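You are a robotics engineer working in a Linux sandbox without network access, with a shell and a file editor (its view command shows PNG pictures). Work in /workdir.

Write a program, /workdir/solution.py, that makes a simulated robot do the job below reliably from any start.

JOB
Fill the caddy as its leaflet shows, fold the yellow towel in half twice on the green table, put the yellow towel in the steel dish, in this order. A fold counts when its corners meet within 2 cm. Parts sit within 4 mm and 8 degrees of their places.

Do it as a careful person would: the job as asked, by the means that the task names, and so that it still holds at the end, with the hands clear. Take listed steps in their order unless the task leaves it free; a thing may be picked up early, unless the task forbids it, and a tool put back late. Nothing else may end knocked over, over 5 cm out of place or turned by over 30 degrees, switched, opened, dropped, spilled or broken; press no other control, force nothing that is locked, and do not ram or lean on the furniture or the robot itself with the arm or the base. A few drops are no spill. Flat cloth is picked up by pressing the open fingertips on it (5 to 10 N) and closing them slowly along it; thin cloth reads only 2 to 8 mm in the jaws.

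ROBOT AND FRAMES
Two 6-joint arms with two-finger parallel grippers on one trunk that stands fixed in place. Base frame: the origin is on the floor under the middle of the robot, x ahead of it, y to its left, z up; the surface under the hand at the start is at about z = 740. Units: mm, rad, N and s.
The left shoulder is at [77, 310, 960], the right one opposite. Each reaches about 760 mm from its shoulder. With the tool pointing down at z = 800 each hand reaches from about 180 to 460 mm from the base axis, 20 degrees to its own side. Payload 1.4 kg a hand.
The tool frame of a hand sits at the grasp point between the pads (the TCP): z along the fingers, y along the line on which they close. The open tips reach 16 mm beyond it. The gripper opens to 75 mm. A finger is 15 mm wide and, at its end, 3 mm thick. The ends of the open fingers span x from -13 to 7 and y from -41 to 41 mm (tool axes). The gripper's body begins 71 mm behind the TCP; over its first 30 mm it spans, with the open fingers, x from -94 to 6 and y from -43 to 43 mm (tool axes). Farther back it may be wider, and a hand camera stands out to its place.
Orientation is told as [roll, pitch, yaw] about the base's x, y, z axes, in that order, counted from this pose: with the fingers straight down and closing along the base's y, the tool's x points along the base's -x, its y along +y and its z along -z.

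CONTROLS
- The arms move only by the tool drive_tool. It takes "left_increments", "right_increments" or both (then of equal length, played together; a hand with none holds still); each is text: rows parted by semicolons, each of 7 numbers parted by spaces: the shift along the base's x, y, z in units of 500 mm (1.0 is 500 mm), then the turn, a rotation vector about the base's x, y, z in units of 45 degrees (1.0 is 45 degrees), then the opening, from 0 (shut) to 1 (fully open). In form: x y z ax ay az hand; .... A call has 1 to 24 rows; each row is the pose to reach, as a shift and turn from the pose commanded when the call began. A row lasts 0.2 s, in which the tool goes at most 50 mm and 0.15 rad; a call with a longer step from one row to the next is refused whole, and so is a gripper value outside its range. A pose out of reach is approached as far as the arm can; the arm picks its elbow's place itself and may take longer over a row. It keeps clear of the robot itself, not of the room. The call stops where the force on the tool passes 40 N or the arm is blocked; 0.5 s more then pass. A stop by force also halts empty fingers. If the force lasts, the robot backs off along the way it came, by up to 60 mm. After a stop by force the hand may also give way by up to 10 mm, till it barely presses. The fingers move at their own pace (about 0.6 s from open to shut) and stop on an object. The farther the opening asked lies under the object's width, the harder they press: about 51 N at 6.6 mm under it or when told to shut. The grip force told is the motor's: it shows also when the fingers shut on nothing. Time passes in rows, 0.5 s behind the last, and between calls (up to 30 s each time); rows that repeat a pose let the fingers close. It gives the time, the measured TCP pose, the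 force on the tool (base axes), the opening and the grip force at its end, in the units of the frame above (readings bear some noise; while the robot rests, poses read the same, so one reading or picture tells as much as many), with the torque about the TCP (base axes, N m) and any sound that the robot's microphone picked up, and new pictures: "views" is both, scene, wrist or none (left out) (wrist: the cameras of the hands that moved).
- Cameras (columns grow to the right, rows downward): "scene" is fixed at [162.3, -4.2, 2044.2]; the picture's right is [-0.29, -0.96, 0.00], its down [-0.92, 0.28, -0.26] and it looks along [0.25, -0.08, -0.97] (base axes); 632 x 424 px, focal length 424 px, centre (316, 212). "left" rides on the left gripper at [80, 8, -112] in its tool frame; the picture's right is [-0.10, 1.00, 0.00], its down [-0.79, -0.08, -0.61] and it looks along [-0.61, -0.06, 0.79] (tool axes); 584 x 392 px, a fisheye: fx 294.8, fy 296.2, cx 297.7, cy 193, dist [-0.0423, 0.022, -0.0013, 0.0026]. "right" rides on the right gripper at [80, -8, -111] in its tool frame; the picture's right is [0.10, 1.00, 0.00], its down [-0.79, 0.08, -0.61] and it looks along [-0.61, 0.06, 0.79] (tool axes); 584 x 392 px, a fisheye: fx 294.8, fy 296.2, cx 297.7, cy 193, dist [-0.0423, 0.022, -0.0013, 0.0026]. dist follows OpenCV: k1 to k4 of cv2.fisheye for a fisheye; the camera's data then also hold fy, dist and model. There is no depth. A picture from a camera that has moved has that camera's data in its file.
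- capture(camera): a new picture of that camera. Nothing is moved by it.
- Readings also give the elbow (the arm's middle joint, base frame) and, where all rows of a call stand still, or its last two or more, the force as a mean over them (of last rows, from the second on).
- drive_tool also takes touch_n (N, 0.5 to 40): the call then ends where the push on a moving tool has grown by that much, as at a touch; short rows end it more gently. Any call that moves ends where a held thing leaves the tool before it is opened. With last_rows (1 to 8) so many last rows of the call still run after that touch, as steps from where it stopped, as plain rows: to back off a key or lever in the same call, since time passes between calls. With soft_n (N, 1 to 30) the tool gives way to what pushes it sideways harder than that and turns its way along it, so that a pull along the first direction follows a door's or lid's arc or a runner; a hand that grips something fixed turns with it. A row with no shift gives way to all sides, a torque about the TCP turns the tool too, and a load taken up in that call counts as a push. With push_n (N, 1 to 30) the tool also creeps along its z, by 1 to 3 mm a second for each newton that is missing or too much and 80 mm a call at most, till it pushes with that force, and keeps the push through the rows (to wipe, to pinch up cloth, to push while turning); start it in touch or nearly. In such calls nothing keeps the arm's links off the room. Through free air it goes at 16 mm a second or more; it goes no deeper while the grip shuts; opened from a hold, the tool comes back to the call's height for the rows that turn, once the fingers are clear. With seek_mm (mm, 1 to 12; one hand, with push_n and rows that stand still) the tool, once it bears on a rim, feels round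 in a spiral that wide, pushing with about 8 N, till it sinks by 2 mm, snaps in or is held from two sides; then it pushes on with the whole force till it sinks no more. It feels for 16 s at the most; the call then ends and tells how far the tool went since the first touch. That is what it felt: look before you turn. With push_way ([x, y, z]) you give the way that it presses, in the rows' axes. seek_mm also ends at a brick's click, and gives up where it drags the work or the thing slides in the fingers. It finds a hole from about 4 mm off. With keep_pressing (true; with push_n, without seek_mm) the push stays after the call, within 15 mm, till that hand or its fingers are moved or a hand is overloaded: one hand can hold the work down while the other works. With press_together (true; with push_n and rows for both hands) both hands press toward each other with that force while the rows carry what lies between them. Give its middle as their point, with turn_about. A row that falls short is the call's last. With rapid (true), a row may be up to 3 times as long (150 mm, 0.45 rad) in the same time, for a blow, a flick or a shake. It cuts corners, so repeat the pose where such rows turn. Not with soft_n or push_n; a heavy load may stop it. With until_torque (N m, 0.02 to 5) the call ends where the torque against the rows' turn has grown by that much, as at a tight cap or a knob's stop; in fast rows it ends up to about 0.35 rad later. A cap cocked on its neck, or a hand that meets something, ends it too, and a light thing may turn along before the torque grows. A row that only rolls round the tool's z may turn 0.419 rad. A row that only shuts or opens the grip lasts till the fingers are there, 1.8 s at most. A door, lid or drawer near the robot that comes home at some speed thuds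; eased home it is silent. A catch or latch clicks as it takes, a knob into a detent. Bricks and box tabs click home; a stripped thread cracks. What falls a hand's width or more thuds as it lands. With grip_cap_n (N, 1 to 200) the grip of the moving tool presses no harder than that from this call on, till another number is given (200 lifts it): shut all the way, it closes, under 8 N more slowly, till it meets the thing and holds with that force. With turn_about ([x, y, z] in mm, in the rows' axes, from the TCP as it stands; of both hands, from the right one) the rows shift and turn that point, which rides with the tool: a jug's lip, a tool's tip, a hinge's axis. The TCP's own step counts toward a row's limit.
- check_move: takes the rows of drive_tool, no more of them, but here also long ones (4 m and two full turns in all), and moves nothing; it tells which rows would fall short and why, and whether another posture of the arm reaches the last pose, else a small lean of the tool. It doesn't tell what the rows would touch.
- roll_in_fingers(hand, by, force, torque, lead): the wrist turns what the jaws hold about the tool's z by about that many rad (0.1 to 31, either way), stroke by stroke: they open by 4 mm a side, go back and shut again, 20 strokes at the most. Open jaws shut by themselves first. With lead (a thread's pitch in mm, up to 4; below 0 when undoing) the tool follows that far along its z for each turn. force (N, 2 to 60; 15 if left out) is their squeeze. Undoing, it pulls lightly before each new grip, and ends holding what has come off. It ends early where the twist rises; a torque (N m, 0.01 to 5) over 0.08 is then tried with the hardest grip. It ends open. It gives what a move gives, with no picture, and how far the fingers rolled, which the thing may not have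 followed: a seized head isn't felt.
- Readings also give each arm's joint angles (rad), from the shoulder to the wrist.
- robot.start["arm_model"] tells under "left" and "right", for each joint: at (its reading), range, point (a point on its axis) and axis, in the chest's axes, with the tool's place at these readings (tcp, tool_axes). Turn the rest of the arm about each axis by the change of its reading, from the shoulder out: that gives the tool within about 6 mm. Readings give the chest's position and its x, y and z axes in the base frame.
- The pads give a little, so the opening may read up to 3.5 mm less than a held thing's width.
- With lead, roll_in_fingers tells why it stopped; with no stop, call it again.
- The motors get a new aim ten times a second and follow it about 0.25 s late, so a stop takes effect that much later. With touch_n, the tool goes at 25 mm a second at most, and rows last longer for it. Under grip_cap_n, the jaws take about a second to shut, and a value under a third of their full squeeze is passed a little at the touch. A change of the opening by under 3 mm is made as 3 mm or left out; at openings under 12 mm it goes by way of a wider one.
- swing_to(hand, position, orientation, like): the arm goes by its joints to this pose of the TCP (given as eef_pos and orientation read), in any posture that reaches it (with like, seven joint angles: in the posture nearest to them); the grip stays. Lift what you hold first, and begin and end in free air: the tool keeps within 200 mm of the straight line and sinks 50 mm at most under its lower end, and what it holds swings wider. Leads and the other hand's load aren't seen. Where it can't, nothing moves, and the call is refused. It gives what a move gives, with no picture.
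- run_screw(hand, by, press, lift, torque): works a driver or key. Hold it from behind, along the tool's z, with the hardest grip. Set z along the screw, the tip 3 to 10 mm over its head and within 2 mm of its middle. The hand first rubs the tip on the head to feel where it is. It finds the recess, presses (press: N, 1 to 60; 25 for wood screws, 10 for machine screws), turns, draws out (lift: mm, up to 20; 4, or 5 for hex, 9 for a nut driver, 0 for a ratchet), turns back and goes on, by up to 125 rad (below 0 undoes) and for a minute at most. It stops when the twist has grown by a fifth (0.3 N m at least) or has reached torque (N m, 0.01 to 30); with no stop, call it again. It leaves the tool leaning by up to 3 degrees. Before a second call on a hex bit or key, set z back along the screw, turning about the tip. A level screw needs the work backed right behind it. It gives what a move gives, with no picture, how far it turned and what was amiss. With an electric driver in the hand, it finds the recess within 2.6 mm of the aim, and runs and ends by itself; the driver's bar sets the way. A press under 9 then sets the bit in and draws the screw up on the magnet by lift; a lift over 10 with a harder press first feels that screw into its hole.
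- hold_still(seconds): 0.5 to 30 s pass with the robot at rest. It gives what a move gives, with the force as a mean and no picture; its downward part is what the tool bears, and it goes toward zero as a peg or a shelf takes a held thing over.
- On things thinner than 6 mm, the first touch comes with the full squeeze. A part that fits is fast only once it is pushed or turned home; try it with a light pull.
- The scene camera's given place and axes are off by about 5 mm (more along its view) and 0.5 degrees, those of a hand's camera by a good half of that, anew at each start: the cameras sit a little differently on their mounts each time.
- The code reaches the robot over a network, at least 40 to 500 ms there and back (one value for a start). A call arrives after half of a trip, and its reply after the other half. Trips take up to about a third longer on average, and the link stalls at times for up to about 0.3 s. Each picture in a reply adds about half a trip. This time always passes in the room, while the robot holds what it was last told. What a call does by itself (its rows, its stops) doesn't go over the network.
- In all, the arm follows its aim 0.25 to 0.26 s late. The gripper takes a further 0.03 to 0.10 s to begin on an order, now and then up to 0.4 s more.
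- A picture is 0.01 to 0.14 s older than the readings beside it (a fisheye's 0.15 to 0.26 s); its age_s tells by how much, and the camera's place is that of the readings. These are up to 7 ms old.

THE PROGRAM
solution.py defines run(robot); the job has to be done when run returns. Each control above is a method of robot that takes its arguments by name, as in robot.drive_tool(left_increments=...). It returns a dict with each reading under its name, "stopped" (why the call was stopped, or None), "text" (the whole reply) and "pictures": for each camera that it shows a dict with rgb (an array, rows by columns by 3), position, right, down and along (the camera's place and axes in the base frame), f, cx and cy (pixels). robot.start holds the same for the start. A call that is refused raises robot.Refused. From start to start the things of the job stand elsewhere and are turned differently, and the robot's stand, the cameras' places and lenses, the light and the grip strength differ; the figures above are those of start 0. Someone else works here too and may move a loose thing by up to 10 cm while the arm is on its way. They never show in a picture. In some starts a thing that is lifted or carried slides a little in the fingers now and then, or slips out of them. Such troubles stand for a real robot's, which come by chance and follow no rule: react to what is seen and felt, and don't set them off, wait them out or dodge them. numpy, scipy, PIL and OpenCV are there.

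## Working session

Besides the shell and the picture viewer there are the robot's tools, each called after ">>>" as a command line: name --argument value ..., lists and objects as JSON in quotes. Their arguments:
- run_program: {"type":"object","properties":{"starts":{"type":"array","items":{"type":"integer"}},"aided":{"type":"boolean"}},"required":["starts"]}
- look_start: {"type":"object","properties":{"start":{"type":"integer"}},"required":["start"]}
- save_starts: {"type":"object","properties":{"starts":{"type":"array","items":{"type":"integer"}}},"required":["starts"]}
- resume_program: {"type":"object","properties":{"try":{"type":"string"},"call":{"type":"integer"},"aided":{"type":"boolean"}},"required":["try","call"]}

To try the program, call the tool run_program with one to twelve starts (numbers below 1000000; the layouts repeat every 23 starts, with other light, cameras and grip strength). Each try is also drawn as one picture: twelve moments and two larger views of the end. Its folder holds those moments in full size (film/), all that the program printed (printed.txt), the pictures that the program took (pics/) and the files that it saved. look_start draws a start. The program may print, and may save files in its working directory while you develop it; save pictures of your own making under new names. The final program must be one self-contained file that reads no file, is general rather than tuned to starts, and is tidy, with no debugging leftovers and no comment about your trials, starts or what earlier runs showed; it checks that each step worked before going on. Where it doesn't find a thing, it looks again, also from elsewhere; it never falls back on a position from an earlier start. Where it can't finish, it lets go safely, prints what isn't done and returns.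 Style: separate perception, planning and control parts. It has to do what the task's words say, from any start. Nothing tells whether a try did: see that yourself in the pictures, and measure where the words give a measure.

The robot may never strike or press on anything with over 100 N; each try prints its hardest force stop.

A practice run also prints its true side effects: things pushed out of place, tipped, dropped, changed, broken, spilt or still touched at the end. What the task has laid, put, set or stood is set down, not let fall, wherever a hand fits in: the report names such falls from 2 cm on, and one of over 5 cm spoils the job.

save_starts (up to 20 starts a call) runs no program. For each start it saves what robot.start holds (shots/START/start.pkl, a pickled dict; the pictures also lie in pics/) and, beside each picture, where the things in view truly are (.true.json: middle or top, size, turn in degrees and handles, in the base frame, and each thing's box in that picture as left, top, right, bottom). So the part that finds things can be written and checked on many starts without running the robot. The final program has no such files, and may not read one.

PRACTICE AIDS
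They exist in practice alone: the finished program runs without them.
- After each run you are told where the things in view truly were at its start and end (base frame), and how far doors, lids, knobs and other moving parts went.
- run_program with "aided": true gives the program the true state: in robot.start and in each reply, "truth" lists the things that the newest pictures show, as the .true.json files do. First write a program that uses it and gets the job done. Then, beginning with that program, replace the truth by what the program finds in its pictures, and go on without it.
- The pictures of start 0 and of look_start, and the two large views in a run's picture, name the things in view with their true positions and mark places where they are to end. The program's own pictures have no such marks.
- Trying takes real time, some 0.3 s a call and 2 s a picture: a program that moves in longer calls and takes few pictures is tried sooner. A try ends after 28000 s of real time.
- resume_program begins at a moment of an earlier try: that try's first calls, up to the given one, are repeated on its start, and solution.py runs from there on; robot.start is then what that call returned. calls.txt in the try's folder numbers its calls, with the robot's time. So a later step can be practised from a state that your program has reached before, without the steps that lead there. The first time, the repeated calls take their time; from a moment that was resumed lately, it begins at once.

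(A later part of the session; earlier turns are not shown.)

```bash
cd /workdir; sed -n 330,600p src/e_cloth.py
```

```text
        The pull is turned by one of these angles from the way straight out, away from the side on which that hem lies.
        The hem's other corner is to have `least_room` where it comes out.
        """
        hem, sign = ("ahead", -1.0) if towel.straight_run(corner, -1.0) > TOWEL_WIDTH + 20.0 else ("behind", 1.0)
        away = unit(corner.point - towel.middle)
        anchor = corner.point - 160.0 * (rot_z(0.7 * sign) @ away)
        choices = []
        for turn, length in itertools.product(turns, (150.0, 175.0, 200.0, 220.0, 240.0)):
            end = corner.point + length * (rot_z(sign * turn) @ away)
            span, back = np.linalg.norm(end - anchor), unit(anchor - end)
            room = self.room(np.linspace(end, end + min(span, TOWEL_WIDTH) * back, 12)).min()
            reach = min(np.linalg.norm((end - kinematics.base)[:2]) for kinematics in self.space.kinematics.values())
            merit = min(span, 365.0) + 1.5 * min(room, 45.0) - 25.0 * abs(turn - 1.25) - 0.4 * max(reach - 580.0, 0.0)
            mate = end + 250.0 * (rot_z(0.8 * sign) @ unit(towel.middle - end))
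            if room > 5.0 and reach < 670.0 and span > 325.0 and self.room(mate[None])[0] > least_room:
                choices.append((merit - 0.02 * length, end, rot_z(-sign * math.pi / 4) @ back))
        for side, (_, end, inward) in itertools.product(SIDES[::-1], sorted(choices, key=lambda choice: -choice[0])[:10]):
            path = polyline([corner.point, end], 60.0)
            drag = self.drag([side], corner, hem, path, [inward] * len(path))
            if drag is not None:
                return drag
        return None

    def haul(self, towel):
        """The haul that brings the heap before the robot; or None."""
        goal = self.front() + (20.0, -20.0, 0.0)
        for side in SIDES[::-1] if np.linalg.norm(goal - towel.middle) > 40.0 else ():
            yaw = self.space.kinematics[side].azimuth(towel.middle)
            first = self.hand_at(side, towel.middle + 4.0 * UP, yaw, rise=70.0)
            last = first and self.hand_at(side, goal + 4.0 * UP, yaw, tilt_of(first), 70.0)
            if self.free(side, first, FULL_OPENING) and self.free(side, last, FULL_OPENING):
                return Haul(side, first, last)
        return None

    def align(self, towel, hem):
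        """The drag that should leave the hem before the robot, slanting so that its trailing corner can be tugged; or None."""
        front, gaps, choices = self.front(), Heap(towel).gaps, []
        ends = [end for end in SIDES if end in hem.flat or getattr(hem, end).doubt < 0.5]
        vias = Grid((280.0, front[1] - 360.0), (640.0, front[1] + 280.0), 70.0).points(CLOTH_Z).reshape(-1, 3)
        for end, ahead, out, via in itertools.product(ends, (60.0, 120.0), (130.0, 190.0), [None, *vias[self.room(vias) > 50.0]]):
            corner, goal = getattr(hem, end), front + (ahead, OUTWARD[end] * out, 0.0)
            path = polyline([corner.point, goal] if via is None else [corner.point, via, goal], 50.0)
            bulk = trail(path, towel.middle)
            spans = np.linalg.norm(bulk - path, axis=1)
            back = rot_z(-OUTWARD[end] * TRAIL_ANGLE) @ unit(bulk[-1] - goal)
            askew, partner = wrap(bearing(OUTWARD[end] * back) + 1.35 + 0.55 * OUTWARD[end]), goal + TOWEL_WIDTH * back
            cost = 100.0 * abs(askew) + 1.5 * max(150.0 - spans.min(), 0.0) + TRAIL - spans[-1] + 1.5 * len(path)
            cost += max(120.0 - self.room(bulk[1:]).min(initial=120.0), 0.0) + 0.7 * max(front[0] - partner[0], 0.0)
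            cost += 0.2 * max(path[:, 0].max() - 520.0, 0.0) + 3.0 * max(40.0 - self.room(path).min(), 0.0)
            cost += 0.15 * np.sum(np.maximum(30.0 - towel.grid.lookup(gaps, path[1:4], 30.0), 0.0))
            over_cloth = towel.grid.lookup(gaps, path - (bulk - towel.middle), 30.0).min() < -45.0
            if np.linalg.norm(bulk[-1] - towel.middle) > 25.0 and spans.min() > 70.0 and not over_cloth:
                choices.append((cost, corner, INWARD_HEM[end], path, bulk - path))
        return first_found(self.drag(SIDES, *choice[1:]) for choice in sorted(choices, key=lambda choice: choice[0])[:15])

    def tugs(self, towel, hem, side):
        """Pulls on the hem's corner at this side, as (cost, path, the bulk's path, the other corner thereafter).

        A corner that trails over the table comes to lie flat, so a bunched one has to be drawn along some way.
        """
        corner, mate, sign = getattr(hem, side), getattr(hem, other(side)), OUTWARD[side]
        out, flat = unit(corner.point - mate.point), other(side) in hem.flat and mate.flaw < 1.0
        beside = sign * wrap(bearing(towel.middle - corner.point) - bearing(-out))
        pulls = list(itertools.product(np.arange(0.0, 1.66, 0.15), np.arange(80.0, 381.0, 30.0)))
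        for turn, length in [(0.0, max(TOWEL_WIDTH - hem.span, 5.0))] * flat + pulls:
            path = polyline([corner.point, corner.point + length * (rot_z(-sign * turn) @ out)], 50.0)
            bulk = trail(path, towel.middle)
            angle = beside + (TRAIL_ANGLE - beside) * min(length / 250.0, 1.0)
            back = -out if length < 70.0 else rot_z(-sign * angle) @ unit(bulk[-1] - path[-1])
            point = path[-1] + (TOWEL_WIDTH - 12.0) * back
            travel, askew = np.linalg.norm(point - mate.point), wrap(bearing(sign * back) + 1.25)
            cost = 0.1 * length + 40.0 * abs(askew) + 40.0 * corner.flaw
            cost += 0.0 if flat else max(160.0 - travel, 0.0) + 50.0 * abs(turn - 0.85)
            cost += 0.5 * max(90.0 - self.room(bulk).min(), 0.0) + 0.3 * max(40.0 - self.room(path).min(), 0.0)
            cost += max(90.0 - self.room(point[None])[0], 0.0) + max(330.0 - point[0], 0.0)
            cost += 0.4 * max(np.linalg.norm((point - self.space.kinematics[other(side)].base)[:2]) - 480.0, 0.0)
            if abs(askew) < 0.8 and self.room(path, "dish").min() > 30.0 and (flat or travel > 90.0 and turn > 0.5):
                square = [-back, rot_z(sign * math.pi / 2) @ back][::int(-sign)]
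                yield cost, path, bulk - path, Corner(point, *square, 0.0)

    def tug(self, towel, hem):
        """The drag by which one hand, holding on, brings the hem's other corner flat to the other hand; or None."""
        sides = [side for side in hem.flat if self.pinch_hand(hem_pinch(side, getattr(hem, side)))]
        choices = sorted(((*tug, side) for side in sides for tug in self.tugs(towel, hem, side)), key=lambda tug: tug[0])
        for cost, path, inwards, partner, side in choices[:25]:
            second = self.pinch_hand(hem_pinch(other(side), partner)) if cost < 200.0 else None
            drag = second and self.drag_by(hem_pinch(side, getattr(hem, side)), path, inwards, False)
            if drag and self.apart({side: drag.way[-1], other(side): second}, 48.0):
                return Drag(drag.pinch, drag.way, cost, partner.point)
        return None

    def rough_holds(self, side, corner, line, inset=20.0):
        """The hand's ways to hold the corner at its end of a line from right to left, as (cost, pose, pinch, stance)."""
        holds = []
        for pinch, pose in self.pinches(side, corner, (0.0, 0.3)):
            turn = OUTWARD[side] * wrap(pinch.yaw - bearing(line) + math.pi / 2)
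            kept = np.clip(turn, -0.8, 0.6)
            cost = tilt_of(pose) + 0.4 * abs(turn - kept) - 0.01 * pinch.grasp.out
            holds.append((cost, pose, pinch, Stance(inset, OUTWARD[side] * (math.pi / 2 + kept))))
        return sorted(holds, key=lambda hold: hold[0])

    def pair(self, corners, most_askew):
        """The best way for the hands to take these two corners at once; or None.

        Two of the cloth's own corners can be drawn a hem's length apart, and others only as far as they lie.
        """
        right, left = sorted(corners, key=lambda corner: corner.point[1])
        line, sure = left.point - right.point, max(left.doubt, right.doubt) < -0.5
        if np.linalg.norm(line) < (95.0 if sure else 150.0) or abs(bearing(line) - math.pi / 2) > most_askew:
            return None
        inset = 20.0 if sure else max(20.0, (TOWEL_WIDTH - np.linalg.norm(line)) / 2)
        inset += UPPER_HALF[1][0].inset - 16.0 if left.under else 0.0
        options = itertools.product(self.rough_holds("left", left, line, inset), self.rough_holds("right", right, line, inset))
        for both in sorted(options, key=lambda both: both[0][0] + both[1][0]):
            poses, pinches, stances = (dict(zip(SIDES, part)) for part in list(zip(*both))[1:])
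            if self.apart(poses, 48.0) and self.flat_site(stances):
                return Pair(pinches, stances)
        return None

    def spreading_moves(self, towel, left_at, drags):
        """Moves that bring a short hem nearer to being held at both ends, the most promising first; or None for each.

        The more `drags` there have been since the towel was last lifted, the sooner it is lifted again.
        """
        hems, tips, turns = towel.hems(left_at), towel.tips()[:4], np.arange(0.95, 1.6, 0.1)
        ends = [(hem.left, hem.right) for hem in hems if max(hem.left.flaw, hem.right.flaw) < BUNCHED_FLAW]
        yield from (self.tug(towel, hem) for hem in hems)
        yield from (self.pair(corners, 0.9 if drags < 2 else 1.4) for corners in ends)
        yield from (self.align(towel, hem) for hem in hems if drags < 4)
        for corner in tips[:1] if towel.is_heap() and drags < 2 else ():
            yield self.stretch(towel, corner, turns, 5.0)
            yield self.haul(towel)
            yield self.stretch(towel, corner, turns)
        guesses = [(a.doubt + b.doubt + max(np.linalg.norm(a.point - b.point) - 290.0, 0.0) / 100.0, self.pair, (a, b), 1.4)
                   for a, b in itertools.combinations(tips, 2)]
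        for corner in tips:
            guesses += [(corner.doubt + drags + 0.8, self.stretch, towel, corner, turns),
                        (corner.doubt + drags + 1.2, self.align, towel, Hem(corner, corner, ["left"])),
                        (corner.doubt + drags + 2.0, self.stretch, towel, corner, np.arange(-0.25, 2.1, 0.15))]
        for _, plan, *terms in sorted([*guesses, (3.0, self.haul, towel)], key=lambda guess: guess[0]):
            yield plan(*terms)

    # ---- Folding ----

    def hem_hands(self, pinches, line, span, ahead, height, lean=True):
        """The hands that hold a side of this span stretched, `ahead` of a line on the table and `height` above it; or None."""
        hands = {}
        for side, pinch in pinches.items():
            point = line.to_world((ahead, OUTWARD[side] * (span / 2 - pinch.inset - 1.5), height))
            yaw = bearing(-OUTWARD[side] * line.R[:, 1]) + pinch.toe
            hands[side] = self.hand_at(side, point, yaw, pinch.tilt, 0.0 if lean else 45.0, lean, 1.1)
            if not self.free(side, hands[side], 0.0 if lean else pinch.opening):
                return None
        return hands if self.apart(hands, 10.0) else None

    def site(self, pinches, length, place, stops, suits=bool):
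        """The line near `place` (x, y, yaw) from which the held cloth is to lie ahead over this length; or None.

        The hands have to reach the stops there, and the cloth as it will lie has to suit what follows.
        """
        steps = itertools.product((0.0, 20.0, -20.0, -40.0), np.arange(-120.0, 121.0, 20.0), (0.0, 0.1, -0.1, 0.2, -0.2))
        choices = []
        for step in steps:
            x, y, yaw = np.add(place, step)
            line = Pose((x, y, CLOTH_Z), rot_z(yaw))
            cloth = Rectangle(line.shifted(length / 2 * line.R[:, 0]), np.array([length, TOWEL_WIDTH]))
            room = self.room_for(cloth)
            if room > 15.0:
                choices.append((np.linalg.norm(np.multiply(step, (1.5, 1.0, 250.0))) - 2.0 * min(room, 50.0), line, cloth))
        for _, line, cloth in sorted(choices, key=lambda choice: choice[0]):
            if all(self.hem_hands(pinches, line, TOWEL_WIDTH, *stop) for stop in stops) and suits(cloth):
                return line
        return None

    def fold_site(self, pinches):
        """The line on the table at which the first fold's corners are to meet; or None."""
        def suits(folded, play):
            pages = [Page(self, Rectangle(folded.frame.shifted(shift), folded.size)) for shift in play]
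            return all(page.is_feasible() for page in pages)

        stops = [HANG, *DRAPE, *OVER, (0.0, 2.0, False), (55.0, 2.0, False)]
        plays = ([(0.0, 0.0, 0.0), (30.0, 10.0, 0.0), (30.0, -10.0, 0.0), (-15.0, 0.0, 0.0)], [(0.0, 0.0, 0.0)])
        return first_found(self.site(pinches, ONCE_FOLDED[0], (320.0, -70.0, 0.0), stops, lambda folded: suits(folded, play))
                           for play in plays)

    def flat_site(self, pinches):
        """The line from which the towel can be laid out, and the hem's way over as much of its length as has room; or None."""
        for length in TOWEL_LENGTH - np.arange(0.0, 161.0, 40.0):
            way = (*(stop for stop in DRAPE if stop[0] < length - 40.0), (length - 25.0, 40.0), (length + 5.0, 10.0))
            line = self.site(pinches, length, (330.0, -70.0, 0.0), (HANG, *way))
            if line is not None:
                return line, way
        return None

    def turning_back(self, folded, from_dish):
        """The drag that opens the second fold, and takes the towel before the robot if it is in the dish; or None."""
        for pinch, _ in self.pinches("right", folded.corner(-1, -1, 2)):
            end = self.front() + (70.0, 110.0, 0.0) if from_dish else pinch.point + 225.0 * folded.frame.R[:, 1]
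            way = [self.hand_at("right", at_height(pinch.point + share * (end - pinch.point), CLOTH_Z + height), pinch.yaw, lean=True)
                   for share, height in ((0.15, 70.0), (0.5, 115.0), (0.8, 70.0), (1.0, LAYER))]
            if pinch.hem == "ahead" and all(self.free("right", pose, pinch.opening) for pose in way):
                return Drag(pinch, way)
        return None

    # ---- Stowing ----

    def gate(self):
        """The frame on the table at the middle of the dish's left rim, with x across the dish."""
        dish = self.scene.things["dish"].pose
        across = rot_z(wrap(2 * bearing(dish.R[:, 0])) / 2 - math.pi / 2)
        return Pose(at_height(dish.p - DISH_HALF[1] * across[:, 0], TABLE_Z), across)

    def tracks(self, folded):
        """Free ways for the twice folded towel to the dish's rim, as frames of its tail; the shortest first."""
        start, gate = tail_of(folded), self.gate()
        for forward, veer in [(0.0, 0.0), *itertools.product(np.arange(30.0, 211.0, 30.0), (0.0, 0.4, 0.8, 1.2))]:
            veered = start @ Pose(np.zeros(3), rot_z(veer))
            turning = veered @ Pose((forward, 0.0, 0.0), np.eye(3))
            goal = gate.to_world((max(gate.to_local(turning.p)[0] + 60.0, -folded.size[1] / 2), 0.0, 0.0))
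            course = bearing(goal - turning.p)
            turns = np.linspace(0.0, wrap(course - bearing(veered.R[:, 0]) + 2.0) - 2.0, 4)
            stops = [start, veered, *(turning @ Pose(np.zeros(3), rot_z(turn)) for turn in turns), Pose(goal, rot_z(course))]
            track = [tail for before, after in zip(stops, stops[1:]) for tail in straight(before, after, 25.0, 0.2)]
            bound = [tail.R[:, 0] @ gate.R[:, 0] > 0.6 for tail in track]
            if all(self.room_for(with_tail(tail), "table", *["dish"] * int(inbound)) > 5.0
                   for tail, inbound in zip(track[2:], bound[2:])):
                yield [tail for tail, inbound in zip(track, bound)
                       if not inbound or gate.to_local(tail.to_world((SLIDE_ARM, 0.0, 0.0)))[0] < ENTRY[0][0] - 10.0]

    def slide_by(self, pinch, folded, track):
        """The slide by this pinch along the track and into the dish, as far as the right hand can follow it."""
        grip, way = pinch.yaw - bearing(folded.frame.R[:, 1]), []
        stops = [(tail @ Pose((SLIDE_ARM, 0.0, SLIDE_HEIGHT), np.eye(3)), 0.0) for tail in track]
        for stop, back in stops + [(self.gate() @ Pose((ahead, 0.0, height), np.eye(3)), back) for ahead, height, back in ENTRY]:
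            cant = pinch.cant - np.sign(pinch.cant) * back
            pose = first_found(self.hand_at("right", stop.p, bearing(stop.R[:, 0]) + grip, lean=lean, most=most, cant=cant)
                               for lean, most in ((False, 0.3), (True, 0.7), (False, 0.6)))
            if not self.free("right", pose, 12.0, "dish"):
                count = min(len(way), len(track))
                return Slide(pinch, way[:count], with_tail(track[count - 1]) if count else folded, False)
            way.append(pose)
        return Slide(pinch, way, with_tail(self.gate() @ Pose((DISH_HALF[1] - TWICE_FOLDED[1] / 2, 0.0, 0.0), np.eye(3))), True)

    def spine_pinch(self, folded, sense, toes):
        """The least oblique pinch of the spine's middle that the right hand can make nearly upright; or None."""
        for toe in toes:
            pinch = Pinch("right", folded.corner(1, 1), "ahead", BY_SPINE, sense, 0.0, toe)
            pose = self.pinch_hand(pinch)
            if pose and tilt_of(pose) < 0.35 and self.sighting("right", pose, pinch.opening):
                return pinch
        return None

    def stowing(self, folded, holds=2):
        """The first of at most so many slides that take the twice folded towel into the dish; or None."""
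        pinches = [self.spine_pinch(folded, 1.0, np.arange(0.0, -0.66, -0.05)), self.spine_pinch(folded, -1.0, [0.0])]
        pinches = list(filter(None, pinches))
        for track in self.tracks(folded) if pinches else ():
            slide = max((self.slide_by(pinch, folded, track) for pinch in pinches), key=lambda slide: len(slide.way))
            ends = (Rectangle(slide.result.frame.shifted((play, 0.0, 0.0)), TWICE_FOLDED) for play in (18.0, 0.0))
            if slide.complete or holds > 1 and len(slide.way) > 3 and all(self.stowing(end, holds - 1) for end in ends):
                return slide
        return None
```

```bash
cd /workdir; cat src/d_towel.py
```

```text
from c_things import *  # build: drop

# ======================================================================================
# Perception: the towel
# ======================================================================================
CLOTH_Z = TABLE_Z + 3.0
TOWEL_WIDTH, TOWEL_LENGTH = 278.0, 385.0
ONCE_FOLDED, TWICE_FOLDED = np.array([200.0, 283.0]), np.array([202.0, 150.0])
LAYER = 6.0
FLAT_FLAW, BUNCHED_FLAW = 1.4, 4.0


def is_sheen(rgb):
    """The towel's paler colour where it is seen at a flat angle."""
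    r, g, b = rgb[..., 0], rgb[..., 1], rgb[..., 2]
    return (r > 1.48 * b) & (r > 1.07 * g) & (r < 1.22 * g) & (r > 25)


def fit_line(points):
    """A point on the best straight line through the points, its direction and their scatter about it."""
    middle = points.mean(axis=0)
    values, vectors = np.linalg.eigh((points - middle).T @ (points - middle) / len(points))
    direction = vectors[:, -1] * (np.sign(vectors[:, -1] @ (points[-1] - points[0])) or 1.0)
    return middle, direction, math.sqrt(max(values[-2], 0.0))


def crossing(first, second):
    """Where two level lines (point, direction) meet."""
    (p, u), (q, v) = first[:2], second[:2]
    return p + u * np.cross(q - p, v)[2] / (np.cross(u, v)[2] + 1e-9)


class Corner:
    """A corner of the outline; `ahead` leaves it anticlockwise along the outline and `behind` clockwise.

    With `under`, it is the corner of the uppermost layer, which lies on so many others. `doubt` is the log of the odds
    that it is only the tip of a fold: those are blunter and less even than the cloth's own corners.
    """

    def __init__(self, point, ahead, behind, flaw=0.0, index=0, under=0):
        self.point, self.ahead, self.behind, self.flaw, self.index, self.under = point, ahead, behind, flaw, index, under
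        self.inward = unit(ahead + behind)
        self.doubt = 1.55 * math.log(flaw + 0.1) + 2.35 * math.acos(np.clip(ahead @ behind, -1.0, 1.0)) - 5.0

    def placed(self, pose):
        return Corner(pose.to_world(self.point), pose.R @ self.ahead, pose.R @ self.behind, self.flaw, self.index, self.under)

    def uppermost(self, view, under):
        """The corner of the uppermost layer here, as the view shows it."""
        frame = Pose(self.point, rot_z(bearing(self.inward) - math.pi / 4))
        ends = layer_ends(view, frame, self.point[2] + LAYER * under, True)
        return Corner(self.point if ends is None else frame.to_world(ends), *frame.R.T[:2], under=under)


class Hem:
    """A short side of the towel that lies free between two corners, named as seen from outside the cloth.

    `flat` names the ends that lie flat; at any other the cloth is bunched.
    """

    def __init__(self, left, right, flat=()):
        self.left, self.right, self.flat = left, right, list(flat)
        self.span, self.along = np.linalg.norm(right.point - left.point), unit(right.point - left.point)
        self.flaw = left.flaw + right.flaw + max(TOWEL_WIDTH - 10.0 - self.span, 0.0) / 25.0


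class TowelMap:
    """The towel's outline on the table, put together from views."""

    STEP = 2.0

    def __init__(self, middle, half=450.0, cell=2.0, z=CLOTH_Z):
        self.grid, self.z = Grid(np.asarray(middle)[:2] - half, np.asarray(middle)[:2] + half, cell), z
        self.points = self.grid.points(z)
        self.rgb = np.full(self.points.shape, np.nan, np.float32)
        self.quality = np.zeros(self.grid.shape)
        self.bare = np.zeros(self.grid.shape, bool)
        self.mask = self.bare.copy()
        self.outline = np.zeros((0, 3))
        self.eyes = []

    def add(self, view, hidden=None):
        rgb = view.colours(self.points)
        sight = view.camera.pose.p - self.points
        length = np.linalg.norm(sight, axis=-1)
        quality = np.where(np.isfinite(rgb[..., 0]), (sight[..., 2] / length) ** 3 * 300.0 / (length + 300.0), 0.0)
        if hidden is not None:
            quality[hidden(view.camera.pose.p, self.points)] = 0.0
        better = quality > self.quality
        self.rgb[better], self.quality[better] = rgb[better], quality[better]
        self.bare |= ndimage.binary_erosion(is_table(rgb) & (quality > 0.1))
        self.eyes.append(view.camera.pose.p)
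        self._trace()

    def _trace(self):
        mask = ndimage.binary_closing((is_towel(self.rgb) | is_sheen(self.rgb)) & ~self.bare, iterations=2)
        labels, count = ndimage.label(ndimage.binary_opening(mask))
        sizes = np.bincount(labels.ravel())[1:] * self.grid.cell ** 2
        if count == 0 or sizes.max() < 1500.0:
            self.mask, self.outline = np.zeros_like(mask), np.zeros((0, 3))
            return
        self.mask = ndimage.binary_fill_holes(ndimage.binary_dilation(labels == sizes.argmax() + 1) & mask)
        fine = cv2.resize(cv2.GaussianBlur(self.mask.astype(np.float32), (0, 0), 0.7), None, fx=2, fy=2)
        contours = cv2.findContours((fine > 0.42).astype(np.uint8), cv2.RETR_EXTERNAL, cv2.CHAIN_APPROX_NONE)[0]
        points = self.grid.place(max(contours, key=len)[:, 0, ::-1] / 2.0 - 0.25, self.z)
        points = ndimage.gaussian_filter1d(points, 1.0, axis=0, mode="wrap")
        points = points[::-1] if np.cross(points, np.roll(points, -1, axis=0))[:, 2].sum() < 0 else points
        run = np.concatenate([[0.0], np.cumsum(np.linalg.norm(np.diff(points, axis=0), axis=1))])
        self.outline = np.stack([np.interp(np.arange(0.0, run[-1], self.STEP), run, axis) for axis in points.T], 1)

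    @property
    def area(self):
        return self.mask.sum() * self.grid.cell ** 2

    @property
    def middle(self):
        return self.points[self.mask].mean(axis=0)

    def doubtful(self, least=0.2):
        """Points of the outline next to which the table has not been seen well."""
        near = ndimage.minimum_filter(self.quality, 7)
        return self.outline[self.grid.lookup(near, self.outline) < least]

    def stretch(self, index, first, last):
        """The outline from `first` to `last` mm onward from the point with this index."""
        steps = np.arange(round(first / self.STEP), round(last / self.STEP), 1 if last > first else -1)
        return self.outline[(index + steps) % len(self.outline)]

    def corners(self):
        """The outline's convex corners, those most like a flat, free corner of the cloth first."""
        if len(self.outline) < 60:
            return []
        ahead, behind = (np.roll(self.outline, k, axis=0) - self.outline for k in (-10, 10))
        angles = np.arctan2(np.cross(ahead, behind)[:, 2], np.sum(ahead * behind, axis=1)) % (2 * math.pi)
        peaks = (angles == ndimage.minimum_filter1d(angles, 17, mode="wrap")) & (angles < 2.5)
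        shade = np.nan_to_num(self.rgb[..., 0])
        seen = ndimage.minimum_filter(self.quality, 5) > 0.05
        corners = []
        for index in np.flatnonzero(peaks):
            lines = [fit_line(self.stretch(index, sign * 6.0, sign * 46.0)) for sign in (1.0, -1.0)]
            point, angle = crossing(*lines), math.acos(np.clip(lines[0][1] @ lines[1][1], -1.0, 1.0))
            blunt = np.linalg.norm(self.stretch(index, -10.0, 10.0) - point, axis=1).min()
            point = point if blunt < 8.0 else self.outline[index]
            patch = point + np.array([a * lines[0][1] + b * lines[1][1]
                                      for a in range(7, 46, 4) for b in range(7, 46, 4) if a + b < 62])
            tones = self.grid.lookup(shade, patch)
            flaw = ((angle - math.pi / 2) / 0.3) ** 2 + (max(blunt - 2.0, 0.0) / 3.0) ** 2
            flaw += (lines[0][2] ** 2 + lines[1][2] ** 2) / 1.2 ** 2 + (tones.std() / (tones.mean() + 1) / 0.1) ** 2
            if self.grid.lookup(seen, self.stretch(index, -20.0, 20.0)).min() > 0.5:
                corners.append(Corner(point, lines[0][1], lines[1][1], math.sqrt(flaw), index))
        return sorted(corners, key=lambda corner: corner.flaw)

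    def is_heap(self):
        return np.linalg.norm(self.outline - self.middle, axis=1).max() < 180.0 and self.area < 0.45 * TOWEL_WIDTH * TOWEL_LENGTH

    def tips(self):
        """The corners by how likely they are the cloth's own: in a heap, those stand out farthest."""
        weight = 0.25 if self.is_heap() else 0.0
        return sorted(self.corners(), key=lambda corner: corner.doubt - weight * min(np.linalg.norm(corner.point - self.middle), 155.0))

    def corner_near(self, point, reach=30.0):
        near = [corner for corner in self.corners() if np.linalg.norm((corner.point - point)[:2]) < reach]
        return near[0] if near else None

    def edge_near(self, frame, reach=30.0):
        """The frame, shifted along its x onto the outline; or None."""
        seen = self.outline[self.grid.lookup(ndimage.minimum_filter(self.quality, 5), self.outline) > 0.05]
        x, y, _ = frame.to_local(seen).T
        near = x[(np.abs(y) < 15.0) & (np.abs(x) < reach)]
        return frame.shifted(np.median(near) * frame.R[:, 0]) if len(near) > 4 else None

    def hem_end(self, held, hem):
        """The corner whose hem, "ahead" or "behind", runs straight to a hand that holds its other end; or None."""
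        for corner in self.corners():
            toward = at_height(held - corner.point, 0.0)
            if corner.flaw < 3.5 and 185.0 < np.linalg.norm(toward) < TOWEL_WIDTH + 8.0 and getattr(corner, hem) @ unit(toward) > 0.85:
                return corner
        return None

    def straight_run(self, corner, sign):
        """How far the outline runs on from the corner, ahead (1) or behind (-1), without a bend."""
        points = self.stretch(corner.index, 0.0, sign * 420.0)
        chords = line_of_sight(points[0], points[10:])[0]
        turned = np.sum(chords[:-12] * line_of_sight(points[10:-12], points[22:])[0], axis=1) < 0.87
        return self.STEP * (14 + np.argmax([*turned, True]))

    def hems(self, left_at=None):
        """The stretches of the outline that are short sides of the towel, the flattest first.

        `left_at` tells where a corner has just been left, which may be too bunched to show as one.
        """
        hems, shade = [], np.nan_to_num(self.rgb[..., 0])
        for left, right in itertools.permutations([corner for corner in self.corners() if corner.flaw < 5.0], 2):
            hem, run = Hem(left, right), self.STEP * ((right.index - left.index) % len(self.outline))
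            if not -95.0 < hem.span - TOWEL_WIDTH < 12.0 or run > 1.14 * hem.span:
                continue
            edge, inward = self.stretch(left.index, 16.0, run - 16.0), np.cross(UP, hem.along)
            border = self.grid.lookup(shade, edge[:, None] + np.outer((8.0, 14.0, 20.0, 26.0), inward))
            for end, strip, along in (("left", border[:-35], left.ahead), ("right", border[35:], -right.behind)):
                if getattr(hem, end).flaw < FLAT_FLAW and along @ hem.along > 0.92 and strip.std() < 0.08 * strip.mean():
                    hem.flat.append(end)
            if (hem.flat or left.doubt + right.doubt < -0.3) and np.abs((edge - left.point) @ inward).max() < 22.0:
                hems.append(hem)
        for end, along in (("left", "ahead"), ("right", "behind")) if left_at is not None and not hems else ():
            corner = self.hem_end(left_at, along)
            if corner is not None and corner.flaw < FLAT_FLAW:
                bunch = Corner(corner.point + (TOWEL_WIDTH - 20.0) * unit(left_at - corner.point), UP, UP, BUNCHED_FLAW)
                hems.append(Hem(corner, bunch, [end]) if end == "left" else Hem(bunch, corner, [end]))
        return sorted(hems, key=lambda hem: (-len(hem.flat), hem.flaw))

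    def rectangle(self, yaw=0.0):
        """The rectangle that fits the outline's sides, with its x axis near this yaw."""
        turn = math.radians(cv2.minAreaRect(self.outline[:, :2].astype(np.float32))[2])
        frame = Pose(self.middle, rot_z(yaw + wrap(4 * (turn - yaw)) / 4))
        for _ in range(2):
            local = frame.to_local(self.outline)[:, :2]
            scaled = (local - (local.max(axis=0) + local.min(axis=0)) / 2) / np.ptp(local, axis=0)
            sides = [(sign * scaled[:, axis] > 0.25) & (np.abs(scaled[:, 1 - axis]) < 0.4)
                     for axis in (0, 1) for sign in (-1, 1)]
            slopes = [np.polyfit(local[side, 1 - k // 2], local[side, k // 2], 1)[0] for k, side in enumerate(sides)]
            low, high = np.reshape([np.median(local[side, k // 2]) for k, side in enumerate(sides)], (2, 2)).T
            frame = frame @ Pose((*(low + high) / 2, 0.0), rot_z(np.mean(slopes * np.array([-1, -1, 1, 1]))))
        return Rectangle(frame, high - low, np.abs(np.max(np.abs(frame.to_local(self.outline)[:, :2]) - (high - low) / 2, axis=1)))


class Rectangle:
    """The folded towel's frame and size, and how far its outline strays from that."""

    def __init__(self, frame, size, strays=0.0):
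        self.frame, self.size, self.stray = frame, size, float(np.quantile(strays, 0.95))

    def corner_frame(self, x, y):
        """The frame at a corner (x and y are 1 or -1) whose axes run inward along the sides."""
        return self.frame @ Pose((x * self.size[0] / 2, y * self.size[1] / 2, 0.0), np.diag([-x, -y, 1.0]))

    def corner(self, x, y, under=0):
        frame = self.corner_frame(x, y)
        return Corner(frame.p, *frame.R.T[:2][::int(x * y)], under=under)

    def corners(self):
        return [self.corner(x, y) for x, y in ((-1, 1), (-1, -1), (1, -1), (1, 1))]

    def fits(self, size, tolerance):
        """Whether the outline is that of a towel folded to this size."""
        return max(self.stray, *np.abs(self.size - size)) < tolerance


def layer_ends(view, corner, z, uppermost, near=15.0, start=65.0):
    """Where the uppermost layer, or else the cloth as a whole, ends at this corner frame; None if that is not seen.

    Lines are followed outward from within the cloth: a layer's edge shows as a sudden fall in brightness.
    """
    run, depths = np.arange(start, -30.0, -0.5), np.array([near, near, 0.0])
    for axis, spread in ((0, 30.0), (1, 30.0), (0, 14.0), (1, 14.0)):
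        lines = depths[1 - axis] + np.linspace(4.0, 4.0 + spread, 12)
        rgb = view.colours(at_height(corner.p, z) + lines[:, None, None] * corner.R[:, 1 - axis]
                           + run[:, None] * corner.R[:, axis])
        shade = ndimage.gaussian_filter(np.log(rgb[..., 0] + rgb[..., 1] + 10.0), 0.7)
        ends = (rgb[..., 0] < 1.35 * rgb[..., 2])[:, 3:-2] | uppermost & (shade[:, :-5] - shade[:, 5:] > 0.13)
        if ends.any(axis=1).mean() < 0.7:
            return None
        depths[axis] = np.median(run[ends.argmax(axis=1)][ends.any(axis=1)]) - (2.0 if uppermost else 1.0)
    return depths


def shortfall(view, corner, layers):
    """How far the uppermost of so many layers falls short of the others along this corner frame's axes; or None."""
    upper = layer_ends(view, corner, corner.p[2] + LAYER * layers, True, start=55.0)
    outer = layer_ends(view, corner, corner.p[2] + LAYER * (layers - 1) / 2, False, 4.0, 55.0)
    return None if upper is None or outer is None else np.maximum(upper - outer, 0.0)[:2]


class Heap(Thing):
    """The towel as something to keep clear of: a mound over its outline."""

    def __init__(self, towel):
        self.grid, self.middle = towel.grid, towel.middle
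        self.gaps = towel.grid.cell * (ndimage.distance_transform_edt(~towel.mask)
                                       - ndimage.distance_transform_edt(towel.mask))

    def distance(self, points):
        gaps, heights = self.grid.lookup(self.gaps, points, 200.0), np.asarray(points)[..., 2] - TABLE_Z
        return np.maximum(np.maximum(gaps + 8.0, heights - 55.0), 0.7 * (gaps + heights))

    def hides(self, eye, points):
        rays = line_of_sight(eye, points)[0]
        return np.any([self.distance(points - back * rays) < -3.0 for back in (10.0, 25.0, 40.0)], axis=0)
```

```bash
cd /workdir; cat src/h_caddy.py
```

```text
from g_moves import *  # build: drop

# ======================================================================================
# Control: filling the caddy
# ======================================================================================
HOVER = 12.0


def rocked(hand, pivot, heights, angles):
    """Poses that lift the hand by these heights while it rocks round a point by these angles.

    The rocking keeps every joint sliding, so that friction does not hold the hand off its line.
    """
    about = Pose(pivot, np.eye(3))
    return [Pose(pivot + height * UP, rot(angle * heading(1.3 * k))) @ about.inverse() @ hand
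            for k, (height, angle) in enumerate(zip(heights, angles))]


class CaddyWork:
    """Puts the parts into the caddy one by one, watching each from the pick to its seat."""

    def __init__(self, operator):
        self.operator, self.rig, self.scene, self.space = operator, operator.rig, operator.scene, operator.space
        self.planner = TransferPlanner(self.space)

    def foot(self, side):
        return (self.rig.hand(side) @ self.operator.loads[side].grip).p

    def holds(self, side, name):
        return abs(self.rig.arms[side].width - grip_width(name) + 2.0) < (9.0 if name == "brush" else 5.0)

    def locate(self, name, surveys):
        """Look for a part that is not where it was: round its last place first, then all over the table."""
        scene, last = self.scene, self.scene.things.get(name)
        if last is not None:
            points = last.pose.p + Grid((-90.0, -90.0), (90.0, 90.0), 90.0).points(0.0).reshape(-1, 3)
            views = []
            for side in sorted(SIDES, key=lambda side: np.linalg.norm(self.rig.kinematics[side].base - last.pose.p)):
                try:
                    self.operator.park(other(side))
                    views.append(self.operator.view(side, points, (260.0, 330.0)))
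                except Trouble:
                    continue
                if scene.find_part(name, views, scene.free_feet(views, last.pose.p, 170.0)):
                    return
        for _ in range(surveys):
            self.operator.survey()
            if name not in scene.lost:
                return

    def pick(self, side, name, stop):
        rig, scene, planned = self.rig, self.scene, self.scene.things[name]
        self.operator.park(other(side))
        self.operator.go(side, stop.above, stop.opening)
        view = self.operator.look(side)
        part, share = fit_part([view], scene.things[name], on_level(4.0, 1.0, 0.005), scene.hidden(name, "towel"))
        note('sight', name, share, part.pose.p, planned.pose.p, view.shows_caddy)
        if share < 0.4:
            scene.lost.add(name)
            raise Trouble(f"the {name} is not where it was")
        scene.things[name] = part
        above, goal = (view.slack @ pose.shifted(part.pose.p - planned.pose.p) for pose in (stop.above, stop.pose))
        if np.linalg.norm(part.pose.p - planned.pose.p) > 8.0 or scene.lost or self.space.clearance(
                side, view.slack.inverse() @ goal, stop.opening, ignore=(name, "towel", "bowl", "arm")) < 0.5:
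            raise Trouble(f"things have been moved near the {name}")
        if np.linalg.norm((above.p - rig.hand(side).p)[:2]) > 3.0:
            rig.move(side, above)
        steps = straight(above, goal, 14.0)
        rig.play(side, steps[:-1] + rocked(goal, goal.p, np.linspace(4.0, 0.0, 7), np.linspace(0.03, 0.0, 7)))
        miss = goal.twist_to(rig.hand(side))[:3]
        if np.linalg.norm(miss) > 5.0:
            scene.lost.add(name)
            raise Trouble(f"the fingers have not got round the {name}")
        rig.drive({}, {side: [grip_width(name) + 3.0, grip_width(name) - 3.0, 0.0, 0.0]})
        note('gripped', name, rig.arms[side].width, miss)
        if not self.holds(side, name):
            rig.grip({side: stop.opening}, 2)
            scene.lost.add(name)
            raise Trouble(f"the fingers have missed the {name}")
        grip = rig.hand(side).inverse() @ view.slack @ scene.things.pop(name).pose
        self.operator.loads[side] = Load(name, grip.shifted((0.0, -grip.to_world(GRIPS[name][1] * UP)[1], 0.0)))
        self.measure_grip(side, self.operator.look(side), 0.3)

    def measure_grip(self, side, view, slide=0.6):
        """Measure how the part sits in the fingers, in which it may have slid."""
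        load = self.operator.loads[side]
        part = load.solid(view.tool)
        lever = np.eye(6)
        lever[:3, 3:] = -skew(part.pose.p - view.tool.to_world((0.0, 0.0, 8.0)))
        axes = np.kron(np.eye(2), np.column_stack([np.cross(view.tool.R[:, 1], UP), view.tool.R[:, 1], UP]))
        fits = []
        for scale, handicap in ((1.0, 0.0), (3.0, 0.06), (8.0, 0.1)):
            spread = np.diag(np.square([1.2 * scale, 0.8, slide * scale, 0.008, 0.018 * scale, 1e-4]))
            fitted, share = fit_part([view], part, lever @ axes @ spread @ axes.T @ lever.T, hidden_by([]),
                                     (3.0 * scale, 1.5 * scale + 2.0, 3.0, 2.0))
            note('  grip', scale, share, axes.T @ part.pose.twist_to(fitted.pose) * [1, 1, 1, 57, 57, 57], view.shows_caddy)
            fits.append((share - handicap, fitted))
            if share > 0.8 and scale == 1.0:
                break
        share, fitted = max(fits, key=lambda fit: fit[0])
        if share > 0.3:
            load.grip = view.tool.inverse() @ fitted.pose

    def upright(self, side, foot):
        """The hand's pose, turned as it is now, that holds its part upright with the foot at this point."""
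        grip = self.operator.loads[side].grip
        part = self.rig.hand(side) @ grip
        return Pose(foot, rot(np.cross(part.R[:, 2], UP)) @ part.R) @ grip.inverse()

    def check_load(self, side):
        """Make sure that the part is still in the fingers."""
        load = self.operator.loads[side]
        if not self.holds(side, load.name):
            self.scene.things[load.name] = Solid.standing(load.shape, self.foot(side))
            self.scene.lost.add(load.name)
            self.operator.loads[side] = None
            raise Trouble(f"the {load.name} has slipped out of the fingers")

    def enter(self, side, name, mouth, depth, offset):
        """Lower the part by sight through the mouth of its seat and `depth` farther; tells whether it went in."""
        rig = self.rig
        view = self.operator.look(side, expect_caddy=True)
        self.check_load(side)
        self.measure_grip(side, view)
        middle = view.slack.to_world(at_height(self.scene.seat(name).p, mouth)) + offset
        note('hover', name, self.foot(side) - middle, view.shows_caddy)
        if view.shows_caddy is False:
            self.scene.lost.add("caddy")
        if view.shows_caddy is False or np.linalg.norm((self.foot(side) - middle)[:2]) > 14.0:
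            raise Trouble(f"the {name} is not over its seat")
        goal = self.upright(side, middle)
        heights = [HOVER - 2.0, 7.0, *np.linspace(5.0, -3.0, 14), -4.5, -6.0, -min(depth, 7.0) - 1.0]
        rig.play(side, rocked(goal, middle, heights, [0.02, *np.linspace(0.045, 0.0, 16), 0.0, 0.0]))
        self.scene.calibration.loosen_caddy(1.0)
        sunk = middle[2] - self.foot(side)[2]
        note('enter', name, self.foot(side) - middle, rig.arms[side].force)
        if depth > 7.0 and sunk > 3.0:
            heights = np.linspace(-8.0, -depth - (name != "soap"), 4 + int(depth / 8))
            rig.play(side, rocked(goal, middle, [*heights, heights[-1]], np.linspace(0.02, 0.0, len(heights) + 1)))
            sunk = middle[2] - self.foot(side)[2]
            note('down', name, self.foot(side) - middle, rig.arms[side].force)
        if sunk > depth - (2.5 if depth < 7.0 else 5.0):
            return True
        rig.play(side, rocked(goal, middle, np.linspace(-sunk, HOVER, 7), np.linspace(0.02, 0.0, 7)))
        return False

    def release(self, side, stop, place):
        """Open the fingers with the arm at ease, go up, and see that the part is at its place."""
        rig, scene, name = self.rig, self.scene, self.operator.loads[side].name
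        hand = rig.hand(side)
        rig.play(side, [hand] * 3, [stop.opening])
        if stop.shortfall:
            # The soap has left the fingers; narrowed, they cannot take the bowl along from within.
            rig.grip({side: stop.opening - 12.0}, 2)
        self.operator.loads[side] = None
        scene.things[name] = Solid(SHAPES[name], place)
        above = hand.shifted(stop.above.p - stop.pose.p)
        rig.play(side, straight(hand, above, 12.0) + [above])
        return self.operator.look(side)

    def check_seat(self, name, view, again=True):
        """Whether the view shows the part in its seat; if not, the scene takes it as loose."""
        scene, seated = self.scene, Solid(SHAPES[name], self.scene.seat(name))
        if name == "soap" and scene.shows_soap_in_bowl(view):
            return True
        hidden = scene.hidden(name, "towel", *(("bowl",) if name == "lid" else ()))
        tight = fit_part([view], seated, on_level(1.0, 1.0, 0.02), hidden, (4.0, 2.5, 2.0))
        loose = fit_part([view], seated, on_level(5.0, 8.0, 0.1), hidden, (16.0, 8.0, 4.0, 2.5, 2.0))
        part, share = loose if loose[1] > tight[1] + 0.15 else tight
        miss = np.subtract(*(solid.pose.to_world(solid.shape.height / 2 * UP) for solid in (part, seated)))
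        note('seated', name, tight[1], loose[1], miss, tilt_of(part.pose) * 57, view.shows_caddy)
        if share > 0.35 and math.hypot(*miss[:2], max(miss[2], 0.0)) < 3.5 and tilt_of(part.pose) < 0.1:
            return True
        if again:
            points = seated.pose.to_world([(x, y, 20.0) for x in (-50.0, 50.0) for y in (-50.0, 50.0)])
            return self.check_seat(name, self.operator.view(view.side, points, (220.0, 270.0), expect_caddy=True), False)
        del scene.seated[name]
        scene.things[name] = part
        if share <= 0.35:
            scene.lost.add(name)
        return False

    def put(self, side, name):
        scene, load = self.scene, self.operator.loads[side]
        stop = self.planner.place(side, name, load.grip)
        if stop is None:
            self.set_down(side, name)
            raise Trouble(f"the {name} has to be taken anew")
        seat = scene.seat(name).p[2] + stop.shortfall
        mouth = CADDY_TOP if SEATS[name][0] == name else scene.seat("bowl").p[2] + SHAPES["bowl"].height
        lift = 25.0 if self.foot(side)[2] < CADDY_TOP + 5.0 else 0.0
        note('place', name, stop.shortfall, stop.opening, stop.merit)
        try:
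            self.operator.go(side, stop.pose.shifted((mouth + HOVER - seat) * UP), lift=lift)
        finally:
            self.check_load(side)
        offsets = [np.zeros(3)] * 2 + [1.8 * heading(k * math.pi / 2) for k in (0, 2, 1, 3)]
        if not any(self.enter(side, name, mouth, mouth - seat, offset) for offset in offsets):
            self.set_down(side, name)
            raise Trouble(f"the {name} does not go into its seat")
        scene.seated[name] = seat_in_caddy(name)
        if not self.check_seat(name, self.release(side, stop, scene.seat(name))):
            raise Trouble(f"the {name} does not sit in its seat")

    def set_down(self, side, name):
        """Stand the part on a free spot of the table."""
        load = self.operator.loads[side]
        stop = self.planner.set_down(side, name, load.grip)
        if stop is None:
            raise Trouble(f"there is no place for the {name}")
        self.operator.go(side, stop.pose.shifted(HOVER * UP), lift=20.0 if self.foot(side)[2] < CADDY_TOP else 0.0)
        self.check_load(side)
        view = self.operator.look(side)
        self.measure_grip(side, view)
        spot = view.slack.to_world((stop.pose @ load.grip).p)
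        spot[2] = view.slack.to_world(at_height(spot, TABLE_Z))[2]
        goal = self.upright(side, spot)
        self.rig.play(side, rocked(goal, spot, np.linspace(HOVER - 3.0, -2.0, 8), np.linspace(0.02, 0.0, 8)))
        self.release(side, stop, Pose(at_height(self.foot(side), TABLE_Z), np.eye(3)))

    def pull_caddy(self, side, hand, shift):
        """Take the empty caddy by the wall at its end and slide it along the table."""
        rig, calibration = self.rig, self.scene.calibration
        planned = calibration.caddy
        self.operator.park(other(side))
        self.operator.go(side, hand.shifted(30.0 * UP), 42.0)
        view = self.operator.look(side, expect_caddy=True)
        hand = view.slack @ calibration.caddy @ planned.inverse() @ hand
        if np.linalg.norm((hand.p - rig.hand(side).p)[:2]) > 12.0:
            raise Trouble("the caddy has been moved")
        rig.play(side, rocked(hand, hand.p, np.linspace(26.0, 0.0, 9), np.linspace(0.03, 0.0, 9)))
        rig.grip({side: 0.0}, 4)
        start = rig.hand(side).p
        note('pull', shift, rig.arms[side].width, hand.twist_to(rig.hand(side))[:3])
        if 14.0 < rig.arms[side].width < 27.0:
            rig.move(side, hand.shifted(shift + 1.5 * UP), step=6.0, rest=2)
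            calibration.state[calibration.CADDY][:2] += (rig.hand(side).p - start)[:2]
        calibration.loosen_caddy(6.0)
        rig.play(side, [rig.hand(side)] * 3, [42.0])
        self.operator.rise(side, 50.0)
        self.operator.look(side, expect_caddy=True)
        note('pulled', calibration.state[calibration.CADDY])

    def make_room(self):
        """Slide the caddy out from under the robot's plate, if its holes lie too near that."""
        for _ in range(3):
            pull = self.planner.caddy_pull()
            if pull is None:
                return
            try:
                self.pull_caddy(*pull)
            except Trouble as trouble:
                print(f"Trying again: {trouble}.")

    def push_caddy(self, side, first, last):
        """Slide the filled caddy along the table with the open fingers, and find it at its new place."""
        rig, calibration = self.rig, self.scene.calibration
        planned = calibration.caddy
        self.operator.park(other(side))
        self.operator.go(side, first.shifted(50.0 * UP), FULL_OPENING, ignore=("towel",))
        view = self.operator.look(side, expect_caddy=True)
        note('push', side, first.p, last.p, view.shows_caddy, calibration.caddy.p - planned.p)
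        if np.linalg.norm(calibration.caddy.p - planned.p) > 8.0:
            raise Trouble("the caddy has been moved")
        rig.move(side, first, step=15.0)
        way = unit(last.p - first.p)
        rig.move(side, first.shifted(16.0 * way), step=6.0, rest=0)
        rig.move(side, last, step=11.0)
        rig.settle({side: last}, 4.0, 2)
        hand = rig.hand(side)
        moved = hand @ first.shifted(12.0 * way).inverse() @ planned
        calibration.state[calibration.CADDY] = (*moved.p[:2], bearing(moved.R[:, 0]))
        calibration.loosen_caddy(8.0)
        self.scene.follow_caddy()
        back = hand.shifted(-14.0 * way)
        rig.move(side, back, back.shifted(50.0 * UP), step=12.0)
        self.scene.lost.add("caddy")
        self.find_lost()
        note('pushed', moved.p, calibration.state[calibration.CADDY])

    def slide_to(self, y):
        """Slide the filled caddy sideways till its middle is at this y; tells whether it got there."""
        for _ in range(5):
            if abs(self.scene.calibration.caddy.p[1] - y) < 15.0:
                return True
            push = self.planner.caddy_push(y)
            if push is None:
                break
            try:
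                self.push_caddy(*push)
            except Trouble as trouble:
                print(f"Trying again: {trouble}.")
        return False

    def find_lost(self, wanted=None):
        """Look for the things that have gone from their places, and for the wanted part hardest."""
        if "caddy" in self.scene.lost:
            self.scene.lost.discard("caddy")
            side = next((side for side in SIDES if self.operator.loads[side]), "left")
            points = self.scene.calibration.caddy.to_world([(x, y, 0.0) for x in (-130, 0, 130) for y in (-80, 80)])
            self.operator.park(other(side))
            self.operator.view(side, points, (300.0, 350.0), expect_caddy=True)
        if any(self.operator.loads.values()):
            return
        if wanted is not None and wanted not in self.scene.things:
            self.scene.lost.add(wanted)
        for name in sorted(self.scene.lost):
            if name in self.scene.lost:
                self.locate(name, 2 if name == wanted else 1)
        missing, self.scene.lost = self.scene.lost, set()
        if wanted in missing:
            raise Trouble(f"the {wanted} cannot be found")

    def install(self, name):
        """Bring the part into its seat."""
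        failed = []
        for _ in range(7):
            side = next((side for side in SIDES if self.operator.loads[side]), None)
            try:
                self.find_lost(name)
                if side is None:
                    transfer = self.planner.transfer(name, failed)
                    if transfer is None:
                        self.scene.lost.add(name)
                        raise Trouble(f"no hand can take the {name}")
                    side = transfer.side
                    note('==', name, side, round(math.degrees(math.acos(-transfer.pick.pose.R[2, 2]))), self.rig.reply['t'])
                    self.pick(side, name, transfer.pick)
                self.put(side, name)
                return
            except Trouble as trouble:
                note('TROUBLE', trouble)
                print(f"Trying again: {trouble}.")
                if side is not None:
                    failed.append(side)
                    self.operator.rise(side, 40.0)
        raise Trouble(f"the {name} does not get into the caddy")

    def fill(self):
        self.make_room()
        for name in SEATS:
            self.install(name)
```

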